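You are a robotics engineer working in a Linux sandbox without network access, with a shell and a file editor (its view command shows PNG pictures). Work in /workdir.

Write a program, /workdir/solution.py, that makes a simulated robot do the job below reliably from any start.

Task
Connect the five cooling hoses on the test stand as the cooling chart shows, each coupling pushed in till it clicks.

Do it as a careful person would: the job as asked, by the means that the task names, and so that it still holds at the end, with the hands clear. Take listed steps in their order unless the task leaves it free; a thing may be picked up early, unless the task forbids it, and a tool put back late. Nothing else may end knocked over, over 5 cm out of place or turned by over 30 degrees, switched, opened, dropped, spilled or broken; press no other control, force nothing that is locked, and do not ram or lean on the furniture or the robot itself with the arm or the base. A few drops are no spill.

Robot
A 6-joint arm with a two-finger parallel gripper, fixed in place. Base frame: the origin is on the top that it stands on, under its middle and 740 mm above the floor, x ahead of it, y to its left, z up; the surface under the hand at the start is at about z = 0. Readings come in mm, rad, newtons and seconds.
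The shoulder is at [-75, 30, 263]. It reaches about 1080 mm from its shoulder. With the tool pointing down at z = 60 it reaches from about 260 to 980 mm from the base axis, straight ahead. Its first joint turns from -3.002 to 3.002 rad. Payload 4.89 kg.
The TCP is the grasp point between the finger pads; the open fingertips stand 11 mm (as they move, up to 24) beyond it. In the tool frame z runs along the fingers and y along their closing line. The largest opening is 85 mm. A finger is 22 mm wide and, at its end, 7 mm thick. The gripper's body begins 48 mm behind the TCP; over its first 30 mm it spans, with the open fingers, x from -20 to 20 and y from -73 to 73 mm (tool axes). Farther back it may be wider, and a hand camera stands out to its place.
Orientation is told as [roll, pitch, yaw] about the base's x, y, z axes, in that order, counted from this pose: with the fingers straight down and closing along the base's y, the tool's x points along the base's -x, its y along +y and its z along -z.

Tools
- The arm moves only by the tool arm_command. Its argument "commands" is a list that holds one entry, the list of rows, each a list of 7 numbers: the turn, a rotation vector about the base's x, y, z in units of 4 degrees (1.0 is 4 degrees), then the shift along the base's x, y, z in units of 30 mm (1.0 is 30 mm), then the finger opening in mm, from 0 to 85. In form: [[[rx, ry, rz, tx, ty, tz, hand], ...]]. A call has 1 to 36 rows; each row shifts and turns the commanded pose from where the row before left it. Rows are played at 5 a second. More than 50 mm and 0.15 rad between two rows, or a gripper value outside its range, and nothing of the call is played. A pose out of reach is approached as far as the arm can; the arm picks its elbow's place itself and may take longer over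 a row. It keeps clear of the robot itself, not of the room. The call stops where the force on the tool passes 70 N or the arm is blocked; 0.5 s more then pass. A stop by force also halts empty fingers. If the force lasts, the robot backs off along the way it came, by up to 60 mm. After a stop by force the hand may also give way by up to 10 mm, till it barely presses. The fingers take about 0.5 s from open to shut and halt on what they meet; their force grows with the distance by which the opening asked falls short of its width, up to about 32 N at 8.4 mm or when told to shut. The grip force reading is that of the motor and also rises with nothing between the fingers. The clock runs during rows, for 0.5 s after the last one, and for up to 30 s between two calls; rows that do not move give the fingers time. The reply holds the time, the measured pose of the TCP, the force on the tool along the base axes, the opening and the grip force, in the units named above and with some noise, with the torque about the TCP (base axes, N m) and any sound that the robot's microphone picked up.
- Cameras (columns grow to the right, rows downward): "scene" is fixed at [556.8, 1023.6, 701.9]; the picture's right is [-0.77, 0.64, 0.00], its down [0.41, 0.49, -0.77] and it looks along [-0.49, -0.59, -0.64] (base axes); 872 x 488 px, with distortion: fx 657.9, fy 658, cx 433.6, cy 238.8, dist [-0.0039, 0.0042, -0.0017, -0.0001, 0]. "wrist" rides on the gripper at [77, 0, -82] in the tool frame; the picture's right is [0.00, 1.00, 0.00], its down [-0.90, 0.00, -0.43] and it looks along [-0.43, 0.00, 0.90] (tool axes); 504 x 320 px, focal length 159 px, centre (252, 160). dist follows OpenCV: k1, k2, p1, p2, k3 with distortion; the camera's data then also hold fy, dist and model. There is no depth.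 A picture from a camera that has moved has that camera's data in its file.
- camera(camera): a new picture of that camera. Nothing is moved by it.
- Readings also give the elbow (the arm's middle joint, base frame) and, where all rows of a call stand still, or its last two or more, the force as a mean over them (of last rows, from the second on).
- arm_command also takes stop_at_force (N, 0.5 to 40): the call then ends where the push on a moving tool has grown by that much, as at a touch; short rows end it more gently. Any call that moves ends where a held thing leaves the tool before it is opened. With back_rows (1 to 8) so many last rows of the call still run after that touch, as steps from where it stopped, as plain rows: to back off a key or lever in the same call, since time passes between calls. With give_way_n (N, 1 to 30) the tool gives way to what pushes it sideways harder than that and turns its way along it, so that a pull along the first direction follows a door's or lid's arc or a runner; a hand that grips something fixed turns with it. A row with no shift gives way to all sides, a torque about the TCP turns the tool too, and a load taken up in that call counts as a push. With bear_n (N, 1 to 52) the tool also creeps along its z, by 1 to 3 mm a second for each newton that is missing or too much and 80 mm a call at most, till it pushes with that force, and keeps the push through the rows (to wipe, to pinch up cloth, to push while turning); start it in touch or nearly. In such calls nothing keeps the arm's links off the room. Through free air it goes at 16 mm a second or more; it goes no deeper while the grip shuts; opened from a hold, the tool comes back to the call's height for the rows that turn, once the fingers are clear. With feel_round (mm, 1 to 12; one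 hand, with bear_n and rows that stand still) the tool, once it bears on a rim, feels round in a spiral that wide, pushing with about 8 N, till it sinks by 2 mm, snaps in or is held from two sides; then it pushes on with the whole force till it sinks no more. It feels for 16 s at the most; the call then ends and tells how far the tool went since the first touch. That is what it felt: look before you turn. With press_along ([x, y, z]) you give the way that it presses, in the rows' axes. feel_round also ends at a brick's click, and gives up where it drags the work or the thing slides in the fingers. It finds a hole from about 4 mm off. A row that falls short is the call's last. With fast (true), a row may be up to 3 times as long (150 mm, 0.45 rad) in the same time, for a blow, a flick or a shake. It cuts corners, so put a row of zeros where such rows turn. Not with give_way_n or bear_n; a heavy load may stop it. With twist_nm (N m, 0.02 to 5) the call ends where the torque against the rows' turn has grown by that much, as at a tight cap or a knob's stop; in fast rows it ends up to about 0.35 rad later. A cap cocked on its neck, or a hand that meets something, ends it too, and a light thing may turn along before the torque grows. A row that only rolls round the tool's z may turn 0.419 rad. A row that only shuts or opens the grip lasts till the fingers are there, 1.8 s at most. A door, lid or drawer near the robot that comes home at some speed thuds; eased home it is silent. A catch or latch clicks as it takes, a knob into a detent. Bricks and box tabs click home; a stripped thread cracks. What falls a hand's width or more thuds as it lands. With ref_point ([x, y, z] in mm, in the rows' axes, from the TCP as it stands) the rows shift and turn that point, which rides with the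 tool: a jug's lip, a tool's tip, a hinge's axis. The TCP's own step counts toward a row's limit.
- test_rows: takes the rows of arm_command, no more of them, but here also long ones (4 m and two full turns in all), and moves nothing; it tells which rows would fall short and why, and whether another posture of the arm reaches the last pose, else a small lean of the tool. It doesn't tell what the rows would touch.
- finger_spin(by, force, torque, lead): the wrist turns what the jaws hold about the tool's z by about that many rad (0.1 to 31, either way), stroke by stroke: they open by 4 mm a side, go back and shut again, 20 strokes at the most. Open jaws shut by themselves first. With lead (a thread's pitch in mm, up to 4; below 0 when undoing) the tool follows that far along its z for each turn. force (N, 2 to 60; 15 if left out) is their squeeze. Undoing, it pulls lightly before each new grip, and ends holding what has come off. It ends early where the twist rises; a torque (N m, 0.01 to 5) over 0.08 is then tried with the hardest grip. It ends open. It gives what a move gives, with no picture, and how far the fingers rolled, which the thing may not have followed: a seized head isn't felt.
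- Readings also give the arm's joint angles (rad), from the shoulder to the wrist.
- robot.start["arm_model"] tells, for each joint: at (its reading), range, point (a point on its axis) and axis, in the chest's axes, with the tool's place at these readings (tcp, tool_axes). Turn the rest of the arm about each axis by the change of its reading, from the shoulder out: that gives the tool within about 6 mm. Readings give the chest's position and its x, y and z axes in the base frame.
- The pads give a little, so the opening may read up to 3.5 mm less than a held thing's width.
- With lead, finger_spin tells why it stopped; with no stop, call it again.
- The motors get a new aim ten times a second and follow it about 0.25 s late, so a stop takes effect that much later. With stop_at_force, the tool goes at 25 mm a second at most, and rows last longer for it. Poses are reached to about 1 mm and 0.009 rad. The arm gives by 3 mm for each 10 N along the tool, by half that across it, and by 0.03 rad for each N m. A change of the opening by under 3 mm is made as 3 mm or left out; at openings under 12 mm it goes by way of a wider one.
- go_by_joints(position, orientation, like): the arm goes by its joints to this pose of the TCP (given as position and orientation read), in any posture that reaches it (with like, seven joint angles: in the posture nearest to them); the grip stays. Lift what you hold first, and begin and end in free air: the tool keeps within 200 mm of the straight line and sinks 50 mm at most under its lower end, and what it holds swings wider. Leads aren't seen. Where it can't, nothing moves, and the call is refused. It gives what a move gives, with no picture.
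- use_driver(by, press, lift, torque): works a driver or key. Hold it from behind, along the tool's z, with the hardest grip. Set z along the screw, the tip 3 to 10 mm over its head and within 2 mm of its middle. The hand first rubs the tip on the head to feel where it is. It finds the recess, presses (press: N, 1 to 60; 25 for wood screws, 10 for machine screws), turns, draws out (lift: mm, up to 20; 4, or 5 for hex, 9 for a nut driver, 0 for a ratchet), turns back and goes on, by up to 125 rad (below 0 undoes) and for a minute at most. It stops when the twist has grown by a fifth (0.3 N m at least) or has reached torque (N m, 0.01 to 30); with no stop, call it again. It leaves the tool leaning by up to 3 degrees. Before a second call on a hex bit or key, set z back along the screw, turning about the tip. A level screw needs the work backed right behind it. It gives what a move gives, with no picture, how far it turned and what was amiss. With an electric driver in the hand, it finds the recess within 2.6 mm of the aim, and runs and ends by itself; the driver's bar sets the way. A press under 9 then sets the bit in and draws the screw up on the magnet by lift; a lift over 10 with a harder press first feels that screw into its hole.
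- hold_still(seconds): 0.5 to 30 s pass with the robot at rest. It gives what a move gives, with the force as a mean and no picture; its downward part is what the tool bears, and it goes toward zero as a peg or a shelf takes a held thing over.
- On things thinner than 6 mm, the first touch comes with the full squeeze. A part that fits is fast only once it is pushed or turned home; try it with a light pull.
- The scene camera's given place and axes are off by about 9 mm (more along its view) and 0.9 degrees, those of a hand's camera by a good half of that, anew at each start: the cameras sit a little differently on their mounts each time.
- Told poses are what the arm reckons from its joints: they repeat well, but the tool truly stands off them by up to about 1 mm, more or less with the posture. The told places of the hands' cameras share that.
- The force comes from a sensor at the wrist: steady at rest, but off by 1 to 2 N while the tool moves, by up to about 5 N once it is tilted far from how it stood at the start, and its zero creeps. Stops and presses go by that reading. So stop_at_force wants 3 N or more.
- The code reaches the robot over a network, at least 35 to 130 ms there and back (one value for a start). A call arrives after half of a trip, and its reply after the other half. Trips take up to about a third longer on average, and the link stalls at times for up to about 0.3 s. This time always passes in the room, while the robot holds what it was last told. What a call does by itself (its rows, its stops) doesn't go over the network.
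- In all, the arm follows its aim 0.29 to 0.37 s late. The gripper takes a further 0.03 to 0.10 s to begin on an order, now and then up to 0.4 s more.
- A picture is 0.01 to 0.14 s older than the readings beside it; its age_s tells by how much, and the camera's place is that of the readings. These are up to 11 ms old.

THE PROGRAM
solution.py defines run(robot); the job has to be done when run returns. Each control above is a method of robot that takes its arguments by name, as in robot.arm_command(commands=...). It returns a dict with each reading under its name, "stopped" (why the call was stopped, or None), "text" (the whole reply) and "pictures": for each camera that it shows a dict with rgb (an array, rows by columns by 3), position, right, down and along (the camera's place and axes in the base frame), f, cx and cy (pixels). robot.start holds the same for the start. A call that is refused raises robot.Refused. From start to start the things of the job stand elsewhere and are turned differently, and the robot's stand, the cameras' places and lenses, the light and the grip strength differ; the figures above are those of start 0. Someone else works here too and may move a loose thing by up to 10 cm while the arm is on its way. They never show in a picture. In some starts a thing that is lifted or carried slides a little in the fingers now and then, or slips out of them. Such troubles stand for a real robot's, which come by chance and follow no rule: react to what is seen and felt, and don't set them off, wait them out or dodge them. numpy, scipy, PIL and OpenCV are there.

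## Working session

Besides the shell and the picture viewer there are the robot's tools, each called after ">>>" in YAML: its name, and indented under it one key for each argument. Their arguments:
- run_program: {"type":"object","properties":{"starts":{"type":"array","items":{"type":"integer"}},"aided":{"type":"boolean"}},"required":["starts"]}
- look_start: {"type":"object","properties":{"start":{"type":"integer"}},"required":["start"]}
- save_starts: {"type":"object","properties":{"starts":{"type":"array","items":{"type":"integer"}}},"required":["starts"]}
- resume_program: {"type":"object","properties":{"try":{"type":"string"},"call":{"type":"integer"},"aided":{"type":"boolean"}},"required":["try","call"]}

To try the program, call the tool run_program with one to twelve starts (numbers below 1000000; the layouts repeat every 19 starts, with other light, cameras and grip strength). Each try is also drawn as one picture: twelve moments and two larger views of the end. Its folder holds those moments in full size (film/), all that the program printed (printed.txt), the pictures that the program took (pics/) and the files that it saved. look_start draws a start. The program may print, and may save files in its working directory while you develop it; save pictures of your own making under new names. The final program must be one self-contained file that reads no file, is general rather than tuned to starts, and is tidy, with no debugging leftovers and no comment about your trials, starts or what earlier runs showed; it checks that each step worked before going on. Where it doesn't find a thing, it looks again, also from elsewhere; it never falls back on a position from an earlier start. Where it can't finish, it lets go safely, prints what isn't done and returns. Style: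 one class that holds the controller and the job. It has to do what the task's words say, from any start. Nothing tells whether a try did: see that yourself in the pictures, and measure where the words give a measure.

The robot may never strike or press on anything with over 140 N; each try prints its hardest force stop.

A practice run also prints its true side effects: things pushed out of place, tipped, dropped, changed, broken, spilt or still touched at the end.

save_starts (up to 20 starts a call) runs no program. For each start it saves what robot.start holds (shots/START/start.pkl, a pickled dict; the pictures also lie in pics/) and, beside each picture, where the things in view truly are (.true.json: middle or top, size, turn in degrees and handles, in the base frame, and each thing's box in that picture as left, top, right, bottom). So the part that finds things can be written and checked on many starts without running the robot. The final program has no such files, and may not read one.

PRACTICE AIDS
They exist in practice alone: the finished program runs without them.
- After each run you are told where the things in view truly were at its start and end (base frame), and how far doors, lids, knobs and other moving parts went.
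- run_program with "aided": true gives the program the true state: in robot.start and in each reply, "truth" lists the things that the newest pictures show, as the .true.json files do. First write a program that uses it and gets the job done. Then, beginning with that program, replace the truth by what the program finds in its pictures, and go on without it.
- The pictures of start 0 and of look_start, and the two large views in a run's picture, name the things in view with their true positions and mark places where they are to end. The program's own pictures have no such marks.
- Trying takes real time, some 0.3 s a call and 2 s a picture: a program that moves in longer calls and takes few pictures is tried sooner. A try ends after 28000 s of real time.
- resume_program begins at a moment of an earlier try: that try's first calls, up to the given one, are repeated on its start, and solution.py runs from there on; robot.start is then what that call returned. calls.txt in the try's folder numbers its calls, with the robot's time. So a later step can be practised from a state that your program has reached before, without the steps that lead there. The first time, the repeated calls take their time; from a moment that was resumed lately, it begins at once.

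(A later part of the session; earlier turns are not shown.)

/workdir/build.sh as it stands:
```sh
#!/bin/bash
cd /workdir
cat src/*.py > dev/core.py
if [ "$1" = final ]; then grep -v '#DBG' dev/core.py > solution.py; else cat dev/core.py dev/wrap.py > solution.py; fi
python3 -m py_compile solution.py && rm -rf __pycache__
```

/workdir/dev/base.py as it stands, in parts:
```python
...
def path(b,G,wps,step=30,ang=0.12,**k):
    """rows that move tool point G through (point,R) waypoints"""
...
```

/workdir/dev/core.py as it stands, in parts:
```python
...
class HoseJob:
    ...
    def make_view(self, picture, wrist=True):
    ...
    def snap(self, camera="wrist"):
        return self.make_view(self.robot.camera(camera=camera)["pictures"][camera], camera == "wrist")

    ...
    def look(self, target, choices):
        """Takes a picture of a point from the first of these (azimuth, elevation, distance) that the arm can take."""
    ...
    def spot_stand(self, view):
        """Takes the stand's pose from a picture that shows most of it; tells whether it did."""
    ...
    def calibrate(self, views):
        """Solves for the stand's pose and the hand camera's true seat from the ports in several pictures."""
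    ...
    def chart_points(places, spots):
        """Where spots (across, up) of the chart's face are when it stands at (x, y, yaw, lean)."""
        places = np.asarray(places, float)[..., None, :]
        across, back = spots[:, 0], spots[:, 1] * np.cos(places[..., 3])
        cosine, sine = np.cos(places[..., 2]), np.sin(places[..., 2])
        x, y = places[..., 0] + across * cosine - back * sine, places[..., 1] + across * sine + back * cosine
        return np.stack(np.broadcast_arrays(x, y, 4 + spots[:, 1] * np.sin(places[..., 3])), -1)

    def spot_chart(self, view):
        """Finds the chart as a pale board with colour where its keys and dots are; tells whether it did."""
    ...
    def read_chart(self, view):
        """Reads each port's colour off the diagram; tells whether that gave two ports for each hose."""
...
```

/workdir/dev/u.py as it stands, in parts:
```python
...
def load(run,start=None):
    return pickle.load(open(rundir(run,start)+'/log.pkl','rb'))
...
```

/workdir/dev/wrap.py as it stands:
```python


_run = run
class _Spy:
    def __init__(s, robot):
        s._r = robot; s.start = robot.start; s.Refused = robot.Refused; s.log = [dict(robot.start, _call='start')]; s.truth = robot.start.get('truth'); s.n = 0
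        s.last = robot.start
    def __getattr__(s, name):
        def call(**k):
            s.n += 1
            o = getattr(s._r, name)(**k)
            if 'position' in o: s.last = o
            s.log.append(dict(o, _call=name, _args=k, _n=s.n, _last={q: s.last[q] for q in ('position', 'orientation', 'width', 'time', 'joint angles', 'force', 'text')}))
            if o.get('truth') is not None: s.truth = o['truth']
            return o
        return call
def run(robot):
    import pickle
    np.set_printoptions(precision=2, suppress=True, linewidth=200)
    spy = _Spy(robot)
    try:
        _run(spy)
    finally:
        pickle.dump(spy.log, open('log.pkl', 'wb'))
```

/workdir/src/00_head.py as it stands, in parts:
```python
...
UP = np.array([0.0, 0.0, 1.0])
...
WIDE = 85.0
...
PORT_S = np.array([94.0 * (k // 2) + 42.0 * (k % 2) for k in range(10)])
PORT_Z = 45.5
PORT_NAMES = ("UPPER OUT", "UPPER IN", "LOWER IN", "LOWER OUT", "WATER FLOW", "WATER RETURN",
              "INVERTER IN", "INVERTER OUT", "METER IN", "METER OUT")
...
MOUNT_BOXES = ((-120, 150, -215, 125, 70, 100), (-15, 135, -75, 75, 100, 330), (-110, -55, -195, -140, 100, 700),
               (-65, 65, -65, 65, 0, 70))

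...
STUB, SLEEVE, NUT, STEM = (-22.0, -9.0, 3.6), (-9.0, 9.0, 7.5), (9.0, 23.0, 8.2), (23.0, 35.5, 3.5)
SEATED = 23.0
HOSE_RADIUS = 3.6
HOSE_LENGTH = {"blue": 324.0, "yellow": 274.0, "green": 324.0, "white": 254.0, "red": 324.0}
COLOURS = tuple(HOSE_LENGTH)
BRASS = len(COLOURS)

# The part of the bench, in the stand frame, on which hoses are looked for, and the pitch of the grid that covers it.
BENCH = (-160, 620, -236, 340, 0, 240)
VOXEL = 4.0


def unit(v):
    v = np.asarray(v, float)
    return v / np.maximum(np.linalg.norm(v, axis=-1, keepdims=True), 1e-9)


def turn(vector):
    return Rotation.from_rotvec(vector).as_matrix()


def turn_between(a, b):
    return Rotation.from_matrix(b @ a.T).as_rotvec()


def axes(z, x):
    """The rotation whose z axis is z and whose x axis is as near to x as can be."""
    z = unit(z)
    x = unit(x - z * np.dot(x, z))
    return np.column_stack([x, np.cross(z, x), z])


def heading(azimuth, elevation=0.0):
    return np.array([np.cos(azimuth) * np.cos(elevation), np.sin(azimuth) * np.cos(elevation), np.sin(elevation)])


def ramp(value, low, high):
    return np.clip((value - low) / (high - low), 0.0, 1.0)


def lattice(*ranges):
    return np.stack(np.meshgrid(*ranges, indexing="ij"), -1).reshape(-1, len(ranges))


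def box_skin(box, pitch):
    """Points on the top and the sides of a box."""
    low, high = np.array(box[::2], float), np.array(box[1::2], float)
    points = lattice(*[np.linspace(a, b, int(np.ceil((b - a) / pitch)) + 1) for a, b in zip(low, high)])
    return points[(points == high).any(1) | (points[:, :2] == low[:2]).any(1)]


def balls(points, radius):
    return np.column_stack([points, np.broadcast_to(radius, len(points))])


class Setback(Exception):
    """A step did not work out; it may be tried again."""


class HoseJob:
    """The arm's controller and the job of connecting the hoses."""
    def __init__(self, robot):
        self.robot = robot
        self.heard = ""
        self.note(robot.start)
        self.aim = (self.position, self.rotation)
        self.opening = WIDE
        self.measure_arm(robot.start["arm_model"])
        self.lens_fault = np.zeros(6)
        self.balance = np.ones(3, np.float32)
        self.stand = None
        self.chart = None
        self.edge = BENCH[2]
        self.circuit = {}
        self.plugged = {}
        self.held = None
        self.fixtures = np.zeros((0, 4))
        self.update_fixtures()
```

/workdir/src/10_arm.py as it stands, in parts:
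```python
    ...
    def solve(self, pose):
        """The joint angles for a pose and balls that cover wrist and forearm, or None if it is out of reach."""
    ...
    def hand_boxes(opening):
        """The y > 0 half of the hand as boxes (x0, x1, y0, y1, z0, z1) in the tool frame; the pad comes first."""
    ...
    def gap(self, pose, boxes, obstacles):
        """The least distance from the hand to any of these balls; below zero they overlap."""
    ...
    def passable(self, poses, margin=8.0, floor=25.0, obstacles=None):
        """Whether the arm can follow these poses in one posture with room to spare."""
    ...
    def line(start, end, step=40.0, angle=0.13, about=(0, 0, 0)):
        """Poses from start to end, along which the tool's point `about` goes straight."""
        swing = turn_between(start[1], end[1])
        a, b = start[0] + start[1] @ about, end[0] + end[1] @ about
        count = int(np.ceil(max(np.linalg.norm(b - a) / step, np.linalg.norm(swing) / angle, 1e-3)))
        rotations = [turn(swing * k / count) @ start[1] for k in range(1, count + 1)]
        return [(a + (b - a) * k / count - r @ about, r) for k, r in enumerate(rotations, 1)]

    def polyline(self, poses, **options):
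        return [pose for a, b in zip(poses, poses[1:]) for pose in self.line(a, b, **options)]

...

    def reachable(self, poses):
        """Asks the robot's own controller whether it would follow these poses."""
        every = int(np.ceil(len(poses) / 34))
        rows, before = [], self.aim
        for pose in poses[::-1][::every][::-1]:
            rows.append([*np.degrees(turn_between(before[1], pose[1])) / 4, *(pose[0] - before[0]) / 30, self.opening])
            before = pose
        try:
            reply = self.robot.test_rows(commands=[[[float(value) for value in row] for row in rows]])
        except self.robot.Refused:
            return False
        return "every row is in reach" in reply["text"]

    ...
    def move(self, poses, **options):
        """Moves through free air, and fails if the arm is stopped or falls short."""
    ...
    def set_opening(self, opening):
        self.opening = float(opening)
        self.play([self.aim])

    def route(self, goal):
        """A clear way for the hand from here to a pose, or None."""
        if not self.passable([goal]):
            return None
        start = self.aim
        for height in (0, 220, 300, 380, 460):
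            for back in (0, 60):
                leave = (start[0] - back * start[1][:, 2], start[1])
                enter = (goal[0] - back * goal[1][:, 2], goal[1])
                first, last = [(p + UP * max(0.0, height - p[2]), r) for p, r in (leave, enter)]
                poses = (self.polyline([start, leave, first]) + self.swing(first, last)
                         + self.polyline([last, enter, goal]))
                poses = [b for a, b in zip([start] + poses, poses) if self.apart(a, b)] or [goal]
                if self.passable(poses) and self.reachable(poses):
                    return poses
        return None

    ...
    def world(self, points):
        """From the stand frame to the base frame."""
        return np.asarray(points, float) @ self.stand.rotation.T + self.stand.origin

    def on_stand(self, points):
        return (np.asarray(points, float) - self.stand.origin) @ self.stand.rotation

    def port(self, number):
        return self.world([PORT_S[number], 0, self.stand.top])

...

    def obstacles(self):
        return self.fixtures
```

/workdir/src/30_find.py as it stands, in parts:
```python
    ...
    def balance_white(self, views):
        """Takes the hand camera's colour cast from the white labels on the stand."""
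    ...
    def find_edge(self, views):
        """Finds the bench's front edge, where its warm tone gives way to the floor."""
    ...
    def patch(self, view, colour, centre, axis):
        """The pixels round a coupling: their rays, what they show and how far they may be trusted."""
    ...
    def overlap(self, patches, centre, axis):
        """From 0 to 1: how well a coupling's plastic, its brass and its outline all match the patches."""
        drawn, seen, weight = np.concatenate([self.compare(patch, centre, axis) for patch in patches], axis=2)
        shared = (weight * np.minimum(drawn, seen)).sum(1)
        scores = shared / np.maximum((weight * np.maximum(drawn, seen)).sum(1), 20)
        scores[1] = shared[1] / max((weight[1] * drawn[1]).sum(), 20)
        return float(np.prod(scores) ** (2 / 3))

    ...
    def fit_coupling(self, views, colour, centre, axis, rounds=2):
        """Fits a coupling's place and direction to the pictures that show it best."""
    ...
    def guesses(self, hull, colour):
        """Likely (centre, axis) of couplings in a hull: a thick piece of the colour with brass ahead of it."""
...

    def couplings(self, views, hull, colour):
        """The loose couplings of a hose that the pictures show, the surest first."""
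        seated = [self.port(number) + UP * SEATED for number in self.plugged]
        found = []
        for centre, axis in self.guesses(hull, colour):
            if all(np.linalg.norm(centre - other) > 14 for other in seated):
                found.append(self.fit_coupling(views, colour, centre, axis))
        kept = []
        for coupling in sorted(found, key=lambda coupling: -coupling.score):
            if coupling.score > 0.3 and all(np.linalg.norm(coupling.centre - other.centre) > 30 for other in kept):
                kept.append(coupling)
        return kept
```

```bash
cd /workdir && python3 - <<'EOF'
import sys; sys.path.insert(0,'dev')
from u import *
L=load(5)
for o in L:
    if 'position' in o: print(o['time'],o['position'],o['force'],o['width'],o.get('stopped'),[l for l in o['text'].splitlines() if 'heard' in l])
print([o['text'] for o in L if 'heard' in o.get('text','')])
EOF
head -c 1500 runs/005_start5/calls.txt
```

```text
0.0 [612.8, 19.5, 368.2] [0.0, 0.0, 0.0] 85.1 None []
2.1 [449.5, -200.2, 249.8] [0.7, 0.3, 0.2] 85.1 None []
8.4 [283.6, -364.3, 87.8] [0.8, -0.2, 0.6] 26.1 None []
9.5 [284.6, -363.1, 41.4] [0.3, -0.3, 0.5] 26.1 None []
10.8 [283.5, -365.5, 26.9] [0.4, -0.8, 1.3] 26.1 None []
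12.0 [283.7, -364.7, 27.0] [0.1, -0.4, 0.6] 16.8 None []
13.7 [283.9, -364.4, 147.0] [0.3, -0.7, 0.0] 16.8 None []
18.1 [203.0, -220.6, 136.7] [2.8, 0.3, 0.7] 16.8 None []
19.3 [202.2, -219.4, 88.6] [3.0, 0.5, 1.3] 16.8 None []
20.3 [201.8, -220.2, 86.1] [2.8, 0.5, 1.7] 16.8 None []
21.2 [203.1, -219.9, 83.0] [2.5, 0.4, 1.0] 16.8 None []
22.0 [203.1, -219.9, 81.2] [2.4, 0.1, 0.8] 16.8 None []
22.9 [201.6, -220.6, 78.7] [2.7, 0.3, 1.1] 16.8 None []
23.8 [202.3, -219.6, 76.1] [1.2, 0.8, 2.2] 16.8 None []
24.6 [202.3, -219.9, 75.8] [-1.2, 0.5, 13.5] 16.8 None []
25.5 [201.5, -219.7, 70.2] [-5.3, 2.2, 8.5] 16.8 None []
26.4 [201.4, -219.8, 69.6] [-9.4, 1.0, 12.5] 16.8 None []
27.3 [201.2, -219.8, 67.9] [-12.4, 1.3, 21.0] 17.2 None []
28.1 [201.5, -219.8, 63.7] [-17.2, 2.4, 20.8] 17.2 None ['heard: snap']
29.0 [201.4, -220.0, 62.4] [-23.4, 4.1, 26.7] 17.2 None []
31.1 [201.2, -220.1, 62.3] [2.4, 0.4, 1.4] 27.7 None []
32.4 [207.5, -298.0, 77.1] [2.3, 0.6, 0.8] 27.7 None []
35.2 [400.8, -420.1, 244.7] [2.0, 0.5, 0.9] 27.7 None []
40.6 [435.5, -313.7, 224.4] [1.0, 0.5, -0.6] 27.7 None []
42.3 [473.0, -239.0, 176.4] [0.8, 0.7, 0.1] 27.7 None []
44.6 [559.9, -77.2, 42.5] [1.2, 0.9, -0.9] 27.7 None []
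45.9 [559.8, -76.6, 26.9] [1.0, 1.2, -1.1] 27.7 None []
47.2 [559.7, -76.5, 27.1] [1.6, 1.2, -0.7] 14.5 None []
48.8 [560.7, -77.1, 147.0] [1.4, 1.0, -1.6] 14.5 None []
51.4 [529.4, -147.8, 150.2] [0.9, 0.5, -0.1] 14.5 None []
52.4 [526.5, -153.5, 148.1] [1.2, 1.2, -0.2] 14.5 None []
53.4 [524.0, -156.3, 146.3] [0.3, 0.9, 0.4] 14.5 None []
54.3 [521.8, -159.0, 145.1] [0.8, 0.7, 0.5] 14.5 None []
55.1 [520.3, -161.8, 143.3] [1.3, 0.6, 0.5] 14.5 None []
56.0 [518.1, -164.1, 142.1] [1.2, 0.9, 0.9] 14.5 None []
56.9 [517.2, -167.3, 140.9] [1.1, 0.6, 0.3] 14.5 None []
57.8 [515.0, -169.7, 138.5] [1.2, 0.5, 0.4] 14.5 None []
58.8 [513.0, -171.7, 137.2] [1.2, 0.6, 0.9] 14.5 None []
59.6 [511.1, -174.6, 134.9] [0.9, 0.8, 1.0] 14.5 None []
60.5 [509.1, -177.2, 133.1] [1.5, 0.9, 1.0] 14.5 None []
61.4 [507.2, -179.6, 131.0] [1.2, 0.7, 0.7] 14.5 None []
62.2 [506.6, -181.4, 129.3] [1.7, 0.7, 0.6] 14.5 None []
63.1 [505.0, -183.3, 128.4] [1.1, 0.7, 0.4] 14.5 None []
64.3 [505.1, -183.4, 127.2] [1.2, 0.5, 1.1] 28.1 None []
65.3 [504.1, -185.5, 128.6] [1.4, 0.8, 1.0] 28.1 None []
66.7 [481.8, -234.4, 154.2] [1.3, 0.9, 1.1] 28.1 None []
["time: 28.1\nposition: [201.5, -219.8, 63.7]\norientation: [-0.012, 1.314, -1.578]\nforce: [-17.2, 2.4, 20.8]\ntorque: [0.2, 0.42, 0.7]\nwidth: 17.2\ngrasp_force: 35.5\njoint angles: [-1.552, 0.717, 0.0, 2.026, 1.431, 1.559, 0.007]\nelbow: [71.9, -278.8, 583.1]\njoints allow a turn about the tool's z of: [2.967, -2.967]\nchest position: [0.1, -0.0, 263.1]\nchest axes: [[1.0, 0.0, 0.0001], [0.0, 1.0, -0.0001], [-0.0001, 0.0001, 1.0]]\nheard: snap"]
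1 2.1 s arm_command
2 8.4 s arm_command
3 8.4 s camera
4 9.5 s arm_command
5 10.8 s arm_command
6 10.8 s camera
7 10.9 s camera
8 12.0 s arm_command
9 12.0 s camera
10 13.7 s arm_command
11 13.7 s camera
12 13.8 s camera
13 18.1 s arm_command
14 18.1 s camera
15 18.2 s camera
16 19.3 s arm_command
17 19.3 s camera
18 19.4 s camera
19 20.3 s arm_command
20 21.2 s arm_command
21 22.0 s arm_command
22 22.9 s arm_command
23 23.8 s arm_command
24 24.6 s arm_command
25 25.5 s arm_command
26 26.4 s arm_command
27 27.3 s arm_command
28 28.1 s arm_command
29 29.0 s arm_command
30 29.1 s camera
31 29.1 s camera
32 31.1 s arm_command
33 31.1 s camera
34 32.4 s arm_command
35 32.4 s camera
36 32.5 s camera
37 35.2 s arm_command
38 35.2 s camera
39 35.3 s camera
40 40.6 s arm_command
41 42.3 s arm_command
42 42.3 s camera
43 44.6 s arm_command
44 45.9 s arm_command
45 45.9 s camera
46 46.1 s camera
47 47.2 s arm_command
48 47.3 s camera
49 48.8 s arm_command
50 48.8 s camera
51 48.9 s camera
52 51.4 s arm_command
53 51.4 s camera
54 51.5 s camera
55 52.4 s arm_command
56 52.4 s camera
57 52.5 s camera
58 53.4 s arm_command
59 54.3 s arm_command
60 55.1 s arm_command
61 56.0 s arm_command
62 56.9 s arm_command
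63 57.8 s arm_command
64 58.8 s arm_command
65 59.6 s arm_command
66 60.5 s arm_command
67 61.4 s arm_command
68 62.2 s arm_command
69 63.1 s arm_command
70 63.2 s camera
71 63.2 s camera
72 64.3 s arm_command
73 64.4 s camera
74 65.3 s arm_command
75 65.3 s camera
76 65.3 s camera
7
```

```bash
cd /workdir && python3 - <<'EOF'
p='src/00_head.py'; s=open(p).read()
s=s.replace("(-65, 65, -65, 65, 0, 70))","(-85, 85, -85, 85, 0, 70))")
s=s.replace("        self.held = None\n","        self.held = None\n        self.lines = {colour: np.zeros((0, 3)) for colour in COLOURS}\n        self.ends = []\n        self.free_end = {}\n        self.mishaps = []\n")
s=s.replace('''class Setback(''','''def arch(start, end, length):
    """Points on a hose of this length that leaves two places straight up."""
    share = np.linspace(0, 1, 48)[:, None]
    for handle in range(20, 260, 6):
        points = (start + (end - start) * share ** 2 * (3 - 2 * share) + UP * handle * 3 * share * (1 - share))
        if np.linalg.norm(np.diff(points, axis=0), axis=1).sum() > length:
            break
    return points


def coupling_balls(centre, axis):
    return balls(centre + np.outer([-4, 1, 6, 11, 16, 20, 27, 32], axis), [8, 8, 8, 8.5, 8.5, 8.5, 3.5, 3.5])


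class Setback(''')
open(p,'w').write(s)

p='src/10_arm.py'; s=open(p).read()
a=s.index("    def obstacles(self)")
s=s[:a]+'''    def solids(self):
        """What must not be touched: the fixtures and the couplings that are home."""
        return np.vstack([self.fixtures] + [coupling_balls(self.port(k) + UP * SEATED, -UP) for k in self.plugged])

    def loose_things(self, but=None):
        """The hoses and loose couplings as last seen, leaving out one coupling and the hose next to it."""
        parts = [np.zeros((0, 4))]
        for colour, points in self.lines.items():
            if but is not None and colour == but.colour:
                points = points[np.linalg.norm(points - but.centre, axis=1) > 38]
            parts.append(balls(points, HOSE_RADIUS))
        for end in self.ends:
            if but is None or np.linalg.norm(end.centre - but.centre) > 11:
                parts.append(coupling_balls(end.centre, end.axis))
        return np.vstack(parts)

    def arches(self):
        """Roughly where the hoses rise that have been plugged in, with a margin."""
        parts = [np.zeros((0, 4))]
        for colour, ports in self.circuit.items():
            feet = [self.port(number) + UP * (SEATED + 9) for number in ports if number in self.plugged]
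            if len(feet) == 1 and colour in self.free_end:
                feet.append(self.free_end[colour] + UP * 45)
            if len(feet) == 2:
                points = arch(*feet, HOSE_LENGTH[colour] - 18)
                parts.append(balls(points, 4 + 20 * ramp(points[:, 2], 70, 150)))
        return np.vstack(parts)

    def obstacles(self):
        return np.vstack([self.solids(), self.loose_things(), self.arches()])
'''
open(p,'w').write(s)

p='src/30_find.py'; s=open(p).read()
a=s.index("    def couplings(")
s=s[:a]+'''    def couplings(self, views, hull, colours):
        """The loose couplings of these hoses that the pictures show, the surest first."""
        taken = [self.port(number) + UP * height for number in self.plugged for height in (7, SEATED)]
        found = [self.fit_coupling(views, colour, centre, axis) for colour in colours
                 for centre, axis in self.guesses(hull, colour)
                 if all(np.linalg.norm(centre - spot) > 14 for spot in taken)]
        kept = []
        for end in sorted(found, key=lambda end: -end.score):
            spots = [end.centre, end.centre + 16 * end.axis]
            rivals = [other for other in kept if other.colour == end.colour]
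            if (end.score > 0.33 and len(rivals) < len(self.open_ports(end.colour))
                    and all(np.linalg.norm(end.centre - other.centre) > 45 for other in rivals)
                    and not (taken and spatial.distance.cdist(spots, taken).min() < 12)):
                kept.append(end)
                taken += spots
        return kept

    @staticmethod
    def hose_line(hull, colour):
        """Points along the middle of a hose, as far as the hull shows it."""
        sure = hull.sure[..., COLOURS.index(colour)]
        labels, _ = ndimage.label(ndimage.binary_dilation(sure > 0.45), np.ones((3, 3, 3)))
        sizes = np.bincount(labels[sure > 0.45], minlength=labels.max() + 1)
        chosen = (sure > 0.45) & (sizes[labels] >= 14)
        points, weights = np.float64(hull.points[chosen]), sure[chosen] ** 3
        if not len(points):
            return points
        tree = spatial.cKDTree(points)
        for _ in range(2):
            points = np.array([np.average(tree.data[near], axis=0, weights=weights[near])
                               for near in tree.query_ball_point(points, 9.5)])
        return points[np.unique(np.round(points / 2.5), axis=0, return_index=True)[1]]

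    def map_hoses(self, views, colours, box=BENCH):
        """Notes where the hoses run inside a box, and where the loose couplings of some of them are."""
        def inside(points):
            local = self.on_stand(points)
            return ((local > box[::2]) & (local < box[1::2])).all(-1)

        hull = self.hull(views, box)
        for colour, points in self.lines.items():
            self.lines[colour] = np.vstack([points[~inside(points)], self.hose_line(hull, colour)])
        found = self.couplings(views, hull, colours)
        self.ends = found + [end for end in self.ends if end.colour not in colours and not self.is_done(end.colour)]
        return found

    def burden(self, colour):
        """How many other loose hoses lie on top of this one."""
        def between_couplings(name):
            points = self.lines[name]
            for end in self.ends:
                points = points[np.linalg.norm(points - end.centre, axis=1) > 20]
            return points

        own, count = between_couplings(colour), 0
        for other in COLOURS:
            points = between_couplings(other)
            if other != colour and len(self.open_ports(other)) == 2 and len(own) and len(points):
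                distance = spatial.distance.cdist(own[:, :2], points[:, :2])
                if distance.min() < 9:
                    near = distance < distance.min() + 14
                    count += points[near.any(0), 2].mean() > own[near.any(1), 2].mean() + 2
        return count
'''
open(p,'w').write(s)
EOF
cat > src/40_hand.py <<'EOF'

    # ---------------------------------------------------------------- taking a coupling

    @staticmethod
    def holding(grip, centre, axis, side):
        """The tool pose at which the held coupling has this centre and axis, with the hand on the given side of it."""
        rotation = axes(axis, side) @ axes(grip.axis, np.cross(grip.axis, (0, 1, 0))).T
        return centre - rotation @ grip.centre, rotation

    @staticmethod
    def backed_off(pose, distance):
        return pose[0] - distance * pose[1][:, 2], pose[1]

    def grasp_poses(self, end):
        """Ways to have a sleeve between the pads, just behind the nut, with the fingertips clear of the bench."""
        shut = self.hand_boxes(15.0)
        frame = axes(end.axis, UP + 0.3 * self.front())
        for roll in np.radians([0] + [sign * k for k in (6, 12, 20, *range(30, 181, 15)) for sign in (1, -1)]):
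            side = frame @ heading(roll)
            for slant in np.radians([86, 80, 74, 66, 58]):
                axis = np.array([-np.sin(slant), 0, np.cos(slant)])
                for depth in (8.0, 6.0, 4.5, 3.2, 2.2, 1.2, 0.3):
                    grip = Record(colour=end.colour, axis=axis, centre=np.array([-11, 0, 23.7 - depth]) - 7.5 * axis)
                    pose = self.holding(grip, end.centre, end.axis, side)
                    heights = self.heights(pose, shut)
                    if heights[0] > 0.9 and heights[1:].min() > 2 and heights[4:].min() > 12:
                        yield Record(grip=grip, pose=pose, side=side, slant=slant, depth=depth)
                        break

    def plan_grasp(self, end, near=None):
        """The roomiest good grasp of a coupling, or None. With `near`, only grasps much like that one count."""
        def within(things, reach):
            return things[np.linalg.norm(things[:, :3] - end.centre, axis=1) < reach]

        solids, loose = within(self.solids(), 420), within(self.loose_things(end), 300)
        upright = turn(unit(np.cross(end.axis, -UP)) * np.arccos(np.clip(-end.axis[2], -1, 1)))
        options = []
        for grasp in self.grasp_poses(end):
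            if near is not None and np.linalg.norm(turn_between(near.pose[1], grasp.pose[1])) > 0.3:
                continue
            twist = np.arccos(np.clip(upright @ grasp.side @ self.front(), -1, 1))
            flaws = (1.2 * max(3.2 - grasp.depth, 0) + 6 * abs(grasp.slant - 1.35) + 1.5 * twist * (end.axis[2] < -0.5)
                     + 3 * abs(grasp.pose[1][2, 1]))
            options.append((flaws, grasp))
        best = None
        for flaws, grasp in sorted(options, key=lambda option: option[0]):
            if (best is not None and flaws > best.cost) or self.solve(grasp.pose) is None:
                continue
            for opening, offset in ((32, 0), (26, 0), (26, 2.5), (26, -2.5), (22, 0), (32, 5.5), (32, -5.5)):
                pose = (grasp.pose[0] + offset * grasp.pose[1][:, 1], grasp.pose[1])
                boxes, way = self.hand_boxes(opening), [self.backed_off(pose, back) for back in (0, 12, 30, 60)]
                swept = boxes.copy()
                swept[0, 2] = 0
                room = min(self.gap(step, boxes, solids) for step in way)
                if room < 1.5 or self.heights(pose, boxes).min() < 0.6:
                    continue
                play = min(self.gap(step, swept, loose) for step in way)
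                cost = (flaws + max(5 - room, 0) + 1.2 * max(3 - play, 0)
                        + 0.5 * max(7 - (opening - 17) / 2 + abs(offset), 0) + 0.15 * abs(offset))
                if (best is None or cost < best.cost) and self.passable(way[::3], 1.0, 0.0, solids):
                    best = Record(**{**vars(grasp), "pose": pose}, opening=opening, cost=cost, play=play, end=end)
        return best

    def look_closely(self, grasp):
        """Measures the coupling afresh, from aside and from just before the grasp, and returns the grasp to make."""
        end = grasp.end
        ready = next((pose for pose in (self.backed_off(grasp.pose, back) for back in (55, 75, 100, 130))
                      if self.passable([pose], obstacles=self.obstacles(end))), None)
        if ready is None:
            raise Setback(f"no room for the hand before the {end.colour} coupling")
        self.opening = 45.0
        views = []
        for swing in ((0.55, 0, 0), (-0.55, 0, 0), (0, 0.5, 0), (0, -0.5, 0), (0.35, 0, 0), (-0.35, 0, 0)):
            spin = turn(ready[1] @ swing)
            aside = self.backed_off((end.centre + spin @ (ready[0] - end.centre), spin @ ready[1]), 10)
            poses = self.route(aside) if len(views) < 2 else None
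            if poses is not None:
                self.move(poses + poses[-1:])
                views.append(self.snap())
        self.opening = float(grasp.opening)
        poses = self.route(ready, end)
        if poses is None:
            raise Setback(f"no clear way to the {end.colour} coupling")
        self.move(poses + poses[-1:])
        views.append(self.snap())
        seen = self.fit_coupling(views, end.colour, end.centre, end.axis, rounds=3)
        last = self.patch(views[-1], end.colour, seen.centre, seen.axis)
        self.dbg('close', seen, last and self.overlap([last], seen.centre, seen.axis))  #DBG
        if seen.score < 0.3 or last is None or self.overlap([last], seen.centre, seen.axis) < 0.2:
            raise Setback(f"the {end.colour} coupling is not where it was seen")
        end.centre, end.axis = seen.centre, seen.axis
        better = self.plan_grasp(end, grasp)
        if better is None:
            raise Setback(f"no room to take the {end.colour} coupling")
        return better

    def take(self, grasp):
        """Closes the fingers on a coupling."""
        colour = grasp.grip.colour
        self.opening = float(grasp.opening)
        self.move([self.backed_off(grasp.pose, 45), self.backed_off(grasp.pose, 24)])
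        start = self.aim
        if self.play(self.line(start, grasp.pose, step=3.0), stop_at_force=6):
            short = np.linalg.norm(self.position - grasp.pose[0])
            if short > 2.0:
                self.play([start])
                raise Setback(f"the fingers met something {short:.0f} mm before the {colour} coupling")
        self.set_opening(0)
        self.held = grasp.grip
        self.dbg('taken', grasp.cost, grasp.play, grasp.opening, np.degrees(grasp.slant), grasp.depth, self.width, self.position - grasp.pose[0])  #DBG
        self.lines[colour] = np.zeros((0, 3))
        self.ends = [end for end in self.ends if end.colour != colour]
        if not 13.0 < self.width < 18.3:
            self.let_go()
            raise Setback(f"the fingers did not close on the {colour} coupling alone")

    def let_go(self):
        """Opens the fingers a little and draws them straight back."""
        self.held = None
        self.set_opening(max(self.width + 11, 26))
        self.play(self.line(self.aim, self.backed_off(self.aim, 30), step=10.0)
                  + self.line(self.backed_off(self.aim, 30), self.backed_off(self.aim, 75), step=25.0))

    def in_hand(self):
        """Where the held coupling is: (centre, axis, the side that the hand is on)."""
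        position, rotation = self.aim
        axis = rotation @ self.held.axis
        return position + rotation @ self.held.centre, axis, np.cross(axis, rotation[:, 1])

    def carry(self, poses):
        """Moves with a coupling in the fingers, and fails if it is lost on the way."""
        stopped = self.play(poses)
        if self.width < 12.5:
            colour, self.held = self.held.colour, None
            raise Setback(f"the {colour} coupling slipped out of the fingers")
        if stopped or np.linalg.norm(self.position - self.aim[0]) > 5:
            self.aim = (self.position, self.rotation)
            raise Setback(f"carrying ended early ({stopped or 'the arm fell short'})")

    def eased(self, poses, step=24.0):
        """The way through these poses with a gentle start and stop, so that a hanging hose hardly swings."""
        fine = [poses[0]] + self.polyline(poses, step=step / 12, angle=0.1 / 12, about=self.held.centre)
        count = int(np.ceil(len(fine) / 12 * 1.3)) + 2
        pace = np.cumsum(np.minimum(np.sin(np.pi * (np.arange(count) + 0.5) / count) * 2.2, 1))
        return [fine[int(round(share))] for share in pace / pace[-1] * (len(fine) - 1)]

    # ---------------------------------------------------------------- bringing it to its port

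    def front(self):
        return -self.stand.rotation[:, 1]

    def over_port(self, number, side, height, before=0.0):
        """The pose with the held coupling upright and its tip this high over a port, or that far in front of it."""
        centre = self.port(number) + UP * (STEM[1] + height) + before * self.front()
        return self.holding(self.held, centre, -UP, side)

    def side_for(self, number, way):
        """From which side the hand can plug into a port; it leans away from where the hose runs (way: +1 or -1)."""
        solids = self.solids()
        for yaw in sorted(np.arange(-48, 49, 8), key=lambda yaw: abs(yaw + 7 * way)):
            side = turn(UP * np.radians(yaw)) @ self.front()
            poses = [self.over_port(number, side, *place) for place in ((25, 70), (8, 0), (-13, 0))]
            room = min(self.gap(pose, self.hand_boxes(27), solids) for pose in poses + [self.backed_off(poses[-1], 40)])
            if room > 2 and self.passable(poses, 2.0, 18.0, solids) and self.reachable(poses, hop=True):
                return side
        raise Setback(f"the hand cannot get at {PORT_NAMES[number]}")

    def landing(self, colour, number, way):
        """A clear spot in front of the stand, toward the hose's other port, on which to stand its free end."""
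        spots = lattice(PORT_S[number] + way * np.arange(70, 200, 8), np.arange(-175, -85, 6), [0])
        span = np.hypot(spots[:, 0] - PORT_S[number], spots[:, 1])
        things = np.vstack([self.loose_things(), self.mount])
        room = spatial.distance.cdist(self.world(spots)[:, :2], things[:, :2]) - things[:, 3]
        mount = room[:, -len(self.mount):].min(1)
        merit = (np.minimum(room.min(1), 22) - np.abs(span - 0.53 * HOSE_LENGTH[colour]) / 2.5
                 - np.abs(spots[:, 1] + 115) / 5 - np.maximum(self.edge + 55 - spots[:, 1], 0)
                 - np.maximum(110 - mount, 0) / 2)
        return self.world(spots[np.argmax(merit)])

    def crossing(self, start, goal):
        """Waypoints from start to goal for the tip of a hanging hose, and how high it has to hang on that way."""
        things = np.vstack([balls(self.world(box_skin((-36, 454, -40, 50, 0, 62), 20)), 0), self.arches(),
                            self.loose_things()])
        (s0, t0, _), (s1, t1, _) = self.on_stand(start), self.on_stand(goal)
        options = []
        for points in [[(s0, t0), (s1, t1)]] + [[(s0, t0), (s, t0), (s, t1), (s1, t1)] for s in range(60, 480, 40)]:
            points = self.world(np.column_stack([points, np.zeros(len(points))]))
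            track = np.vstack([np.linspace(a, b, 20) for a, b in zip(points, points[1:])])
            near = spatial.distance.cdist(things[:, :2], track[:, :2]).min(1) < 40 + things[:, 3]
            height = (things[near, 2] + things[near, 3]).max(initial=0) + 25
            options.append((height + 0.15 * np.linalg.norm(np.diff(points, axis=0), axis=1).sum(), height, points))
        return min(options, key=lambda option: option[0])[1:]

    def bring_first_end(self, middle, number, way):
        """Lifts the hose clear, stands its free end on the bench in front, and brings the held end before its port."""
        colour, length = self.held.colour, HOSE_LENGTH[self.held.colour]
        centre, axis, side = self.in_hand()
        self.carry(self.eased([self.aim, self.holding(self.held, centre + 40 * unit(UP + side), axis, side)], 14.0))
        final, spot = self.side_for(number, way), self.landing(colour, number, way)
        along = way * self.stand.rotation[:, 0]
        lean = turn(np.cross(UP, along) * HANG_LEAN)
        height, track = self.crossing(middle, spot)
        level = unit(axis * (1, 1, 0))
        poses = [self.aim, self.holding(self.held, track[0] + HANG_OUT * level + UP * (length + 20 + height),
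                                        level, UP)]
        poses += [self.holding(self.held, point - HANG_OUT * along + UP * (length + HANG_EXTRA + height),
                               -lean @ UP, lean @ final) for point in track[1:]]
        hanging = poses[-1]
        down = [hanging, (hanging[0] - UP * (height + 15), hanging[1]), self.over_port(number, final, 45, 75)]
        poses, down = self.eased(poses), self.eased(down, 16.0)
        if not self.passable(poses + down, 5.0, 15.0, self.solids()):
            raise Setback(f"no clear way to carry the {colour} hose")
        self.free_end[colour] = spot
        self.carry(poses + [hanging] * 5)
        self.dbg('hang', self.in_hand()[0], spot, height, pic=True)  #DBG
        self.carry(down)
        self.dbg('landed', self.on_stand(spot), pic=True)  #DBG
        return final

    def bring_second_end(self, number, way):
        """Carries the free end along the front of the stand to its port."""
        centre, axis, side = self.in_hand()
        s, t, _ = self.on_stand(centre)
        clear = np.array([centre[0], centre[1], max(centre[2] + 30, 70 if t < -65 else 130)])
        self.carry(self.eased([self.aim, self.holding(self.held, clear, axis, side)], 14.0))
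        final = self.side_for(number, way)
        before = self.over_port(number, final, 20, 75)
        for height in (0, 130, 170, 210):
            poses = [self.aim] + [(p + UP * max(height - p[2], 0), r) for p, r in (self.aim, before)] + [before]
            poses = self.eased(poses, 20.0)
            if self.passable(poses, 4.0, 10.0, self.solids()):
                self.carry(poses)
                return final
        raise Setback(f"no clear way to carry the {self.held.colour} hose")

    # ---------------------------------------------------------------- plugging it in

    def depth_in(self, number):
        """How far the held coupling's tip is below the mouth of a port."""
        tip = self.position + self.rotation @ (self.held.centre + STEM[1] * self.held.axis)
        return self.port(number)[2] - tip[2]

    def plug(self, number, side):
        """Pushes the held coupling into a port till it clicks, and lets go."""
        colour = self.held.colour
        self.carry(self.eased([self.aim, self.over_port(number, side, 9, 35), self.over_port(number, side, 6)], 14.0))
        self.carry([self.aim] * 3)
        self.dbg('hover', self.snap() and self.in_hand()[0] + 13.5 * self.in_hand()[1], self.width)  #DBG
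        idle, self.heard = self.force, ""
        self.play(self.line(self.aim, self.over_port(number, side, -8), step=1.4), stop_at_force=7)
        self.dbg('touch', self.depth_in(number), self.force - idle)  #DBG
        for _ in range(12):
            push = self.force - idle
            if "snap" in self.heard or push[2] > 40:
                break
            self.play([(self.aim[0] + 0.1 * push * (1, 1, 0) - 2 * UP, self.aim[1])])
            self.dbg('push', self.depth_in(number), self.force - idle, self.heard, self.width)  #DBG
        self.play([(self.aim[0] + (self.force - idle) * (0.1, 0.1, 0.15), self.aim[1])])
        self.dbg('eased', self.depth_in(number), self.force - idle, self.heard)  #DBG
        if "snap" not in self.heard:
            self.play([(self.aim[0] + 22 * UP, self.aim[1])])
            raise Setback(f"the {colour} coupling did not click into {PORT_NAMES[number]}")
        self.plugged[number] = colour
        self.let_go()
EOF
cat > src/90_job.py <<'EOF'

    # ---------------------------------------------------------------- the job

    def open_ports(self, colour):
        return [number for number in self.circuit[colour] if number not in self.plugged]

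    def is_done(self, colour):
        return not self.open_ports(colour)

    def look_at(self, s, t, azimuth, elevation, distance, z=0.0):
        """A picture of a place in the stand frame, from about this direction, or None."""
        return self.look(self.world([s, t, z]),
                         [(azimuth * share, elevation + tilt, distance + back) for back in (0, 40, 90)
                          for share, tilt in ((1, 0), (1, -10 if elevation > 60 else 10), (0.5, 0))])

    def get_bearings(self):
        """Finds the stand and the chart, calibrates the hand camera on the ports and reads the chart."""
        start = self.robot.start["pictures"]
        wrist = self.make_view(start["wrist"])
        self.camera_on_tool = (self.rotation.T @ (wrist.position - self.position), self.rotation.T @ wrist.rotation)
        scene = self.make_view(start["scene"], False)
        self.spot_stand(scene)
        self.spot_chart(scene)
        self.read_chart(scene)
        self.move(self.line(self.aim, (self.position + UP * max(0, 380 - self.position[2]), self.rotation)))
        view = self.look_at(209, 20, 0, 45, 400, 80)
        self.spot_stand(view)
        self.spot_chart(view)
        views = [self.look_at(s, 0, azimuth, elevation, 180, PORT_Z) for s, azimuth, elevation
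                 in ((330, -45, 60), (330, 0, 80), (90, 0, 80), (90, 45, 60), (150, 80, 80), (330, 80, 80))]
        views = [view for view in views if view]
        self.calibrate(views)
        self.balance_white(views)
        view = self.look(self.chart_points(self.chart, np.array([[0, 130.0]]))[0], [(0, 35, 380), (0, 45, 420)])
        self.dbg('chart', self.spot_chart(view), self.read_chart(view), self.circuit)  #DBG

    def survey(self, colours):
        """Pictures the bench and finds the loose couplings of these hoses."""
        behind = any(not len(self.lines[colour]) or (self.on_stand(self.lines[colour])[:, 1] > -30).any()
                     for colour in colours)
        places = [(330, -130, 0, 75, 250), (90, -130, 0, 75, 250), (130, -110, -15, 45, 280), (300, -110, 15, 45, 280)]
        if behind:
            places += [(330, 100, 0, 80, 270), (90, 100, 0, 80, 270)]
        self.opening = WIDE
        views = [view for view in (self.look_at(*place) for place in places) if view]
        self.find_edge(views)
        self.ends = []
        return self.map_hoses(views, colours)

    def first_end(self, colours):
        """Picks a hose that lies free and plugs in one of its ends."""
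        ends = self.survey(colours)
        self.dbg('ends', [(e.colour, round(e.score, 2), self.on_stand(e.centre).round()) for e in ends], {c: self.burden(c) for c in colours})  #DBG
        options = []
        for end in ends:
            grasp = self.plan_grasp(end)
            self.dbg(' option', end.colour, self.on_stand(end.centre).round(), grasp and (round(grasp.cost, 1), round(grasp.play, 1)))  #DBG
            if grasp is not None:
                behind = self.on_stand(end.centre)[1] > 0
                trouble = sum(np.linalg.norm(end.centre - spot) < 15 for spot in self.mishaps)
                options.append((grasp.cost + 20 * self.burden(end.colour) - 8 * behind + 6 * (end.colour == "white")
                                + 20 * max(0.5 - end.score, 0) + 8 * trouble, grasp))
        if not options:
            raise Setback("found no coupling that can be taken")
        grasp = min(options, key=lambda option: option[0])[1]
        colour = grasp.end.colour
        middle = self.lines[colour].mean(0) if len(self.lines[colour]) else grasp.end.centre - 150 * grasp.end.axis
        way = 1 if grasp.end.axis @ self.stand.rotation[:, 0] < 0 else -1
        number = self.circuit[colour][way < 0]
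        self.mishaps.append(grasp.end.centre)
        self.take(self.look_closely(grasp))
        self.plug(number, self.bring_first_end(middle, number, way))

    def second_end(self, colour):
        """Finds the free end of a hose whose other end is home, and plugs it in."""
        number = self.open_ports(colour)[0]
        s, t, _ = self.on_stand(self.free_end[colour])
        self.opening = WIDE
        views = [self.look_at(s, t, azimuth, elevation, 230, 30) for azimuth, elevation in ((-30, 40), (0, 65), (30, 40))]
        ends = self.map_hoses([view for view in views if view], [colour], (s - 200, s + 200, BENCH[2], -20, 0, 200))
        ends = ends or self.survey([colour])
        self.dbg('free end', [(e.colour, round(e.score, 2), self.on_stand(e.centre).round(), e.axis @ self.stand.rotation) for e in ends], pic=True)  #DBG
        if not ends:
            raise Setback(f"did not find the free end of the {colour} hose")
        self.free_end[colour] = ends[0].centre * (1, 1, 0)
        grasp = self.plan_grasp(ends[0])
        if grasp is None:
            raise Setback(f"no room to take the free end of the {colour} hose")
        self.take(self.look_closely(grasp))
        self.plug(number, self.bring_second_end(number, 1 if number == self.circuit[colour][0] else -1))

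    def work(self):
        self.get_bearings()
        setbacks = 0
        while setbacks < 4:
            waiting = [colour for colour in COLOURS if not self.is_done(colour)]
            begun = [colour for colour in waiting if len(self.open_ports(colour)) == 1]
            if not waiting:
                break
            try:
                self.second_end(begun[0]) if begun else self.first_end(waiting)
            except Setback as setback:
                setbacks += 1
                print("Trying again:", setback)
                if self.held is not None:
                    self.let_go()
        self.dbg('end', self.plugged, pic=True)  #DBG
        self.look_at(209, 0, 0, 40, 380, 80)


def run(robot):
    HoseJob(robot).work()
EOF
python3 - <<'EOF'
p='/workdir/src/10_arm.py'; s=open(p).read()
s=s.replace('''    def obstacles(self):
        return np.vstack([self.solids(), self.loose_things(), self.arches()])''','''    def obstacles(self, but=None):
        return np.vstack([self.solids(), self.loose_things(but), self.arches(but)])''')
s=s.replace("    def arches(self):","    def arches(self, but=None):")
s=s.replace("if len(feet) == 1 and colour in self.free_end:","if len(feet) == 1 and colour in self.free_end and but is None:")
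s=s.replace('''    def route(self, goal):
        """A clear way for the hand from here to a pose, or None."""
        if not self.passable([goal]):
            return None
        start = self.aim
''','''    def route(self, goal, but=None):
        """A clear way for the hand from here to a pose, or None."""
        start, obstacles = self.aim, self.obstacles(but)
        if not self.passable([goal], obstacles=obstacles):
            return None
        boxes = self.hand_boxes(self.opening)
        margin = min(8.0, self.gap(start, boxes, obstacles) - 1)
        floor = min(25.0, self.heights(start, boxes).min() - 1)
''')
s=s.replace("if self.passable(poses) and self.reachable(poses):","if self.passable(poses, margin, floor, obstacles) and self.reachable(poses):")
s=s.replace('''    def reachable(self, poses):
        """Asks the robot's own controller whether it would follow these poses."""
''','''    def reachable(self, poses, hop=False):
        """Asks the robot's own controller whether it would follow these poses; with hop, from a way above the first."""
        if hop:
            above = [(p + UP * max(0.0, 300 - p[2]), r) for p, r in (self.aim, poses[0])]
            poses = above[:1] + self.swing(*above) + poses
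''')
open(p,'w').write(s)
p='/workdir/src/00_head.py'; s=open(p).read()
s=s.replace("BRASS = len(COLOURS)\n","BRASS = len(COLOURS)\n\n# A hose that hangs from a coupling leaning by HANG_LEAN has its free tip this far aside, and this much more than its\n# length below.\nHANG_LEAN, HANG_OUT, HANG_EXTRA = 0.9, 75.0, 0.0\n")
open(p,'w').write(s)
p='/workdir/dev/wrap.py'; s=open(p).read()
s=s.replace("def run(robot):","""def _dbg(self, tag, *a, pic=False):
    r = self.robot
    if pic and hasattr(r, 'n'): r.camera(camera='scene'); r.log[-1]['_tag'] = tag
    tr = ''
    if getattr(r, 'truth', None) and tag in ('close', 'hover', 'hang', 'landed', 'free end'):
        col = a[0].colour if tag == 'close' else (self.held.colour if self.held else (a[0][0][0] if a[0] else 'x'))
        tr = [(t['centre'], t['tilt']) for t in r.truth if t['name'] == col + ' coupling']
        if tag == 'close':
            e = a[0]; a = (e.colour, round(e.score, 2), e.centre + 13.5 * e.axis, 'tilt', np.degrees(np.arccos(abs(e.axis[2])))) + a[1:]
    f = lambda x: round(float(x), 2) if isinstance(x, (float, np.floating)) else x
    print(f"[{getattr(r, 'n', 0)}]", tag, *map(f, a), tr)
HoseJob.dbg = _dbg
def run(robot):""")
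open(p,'w').write(s)
EOF
./build.sh && echo ok
```

```text
ok
```

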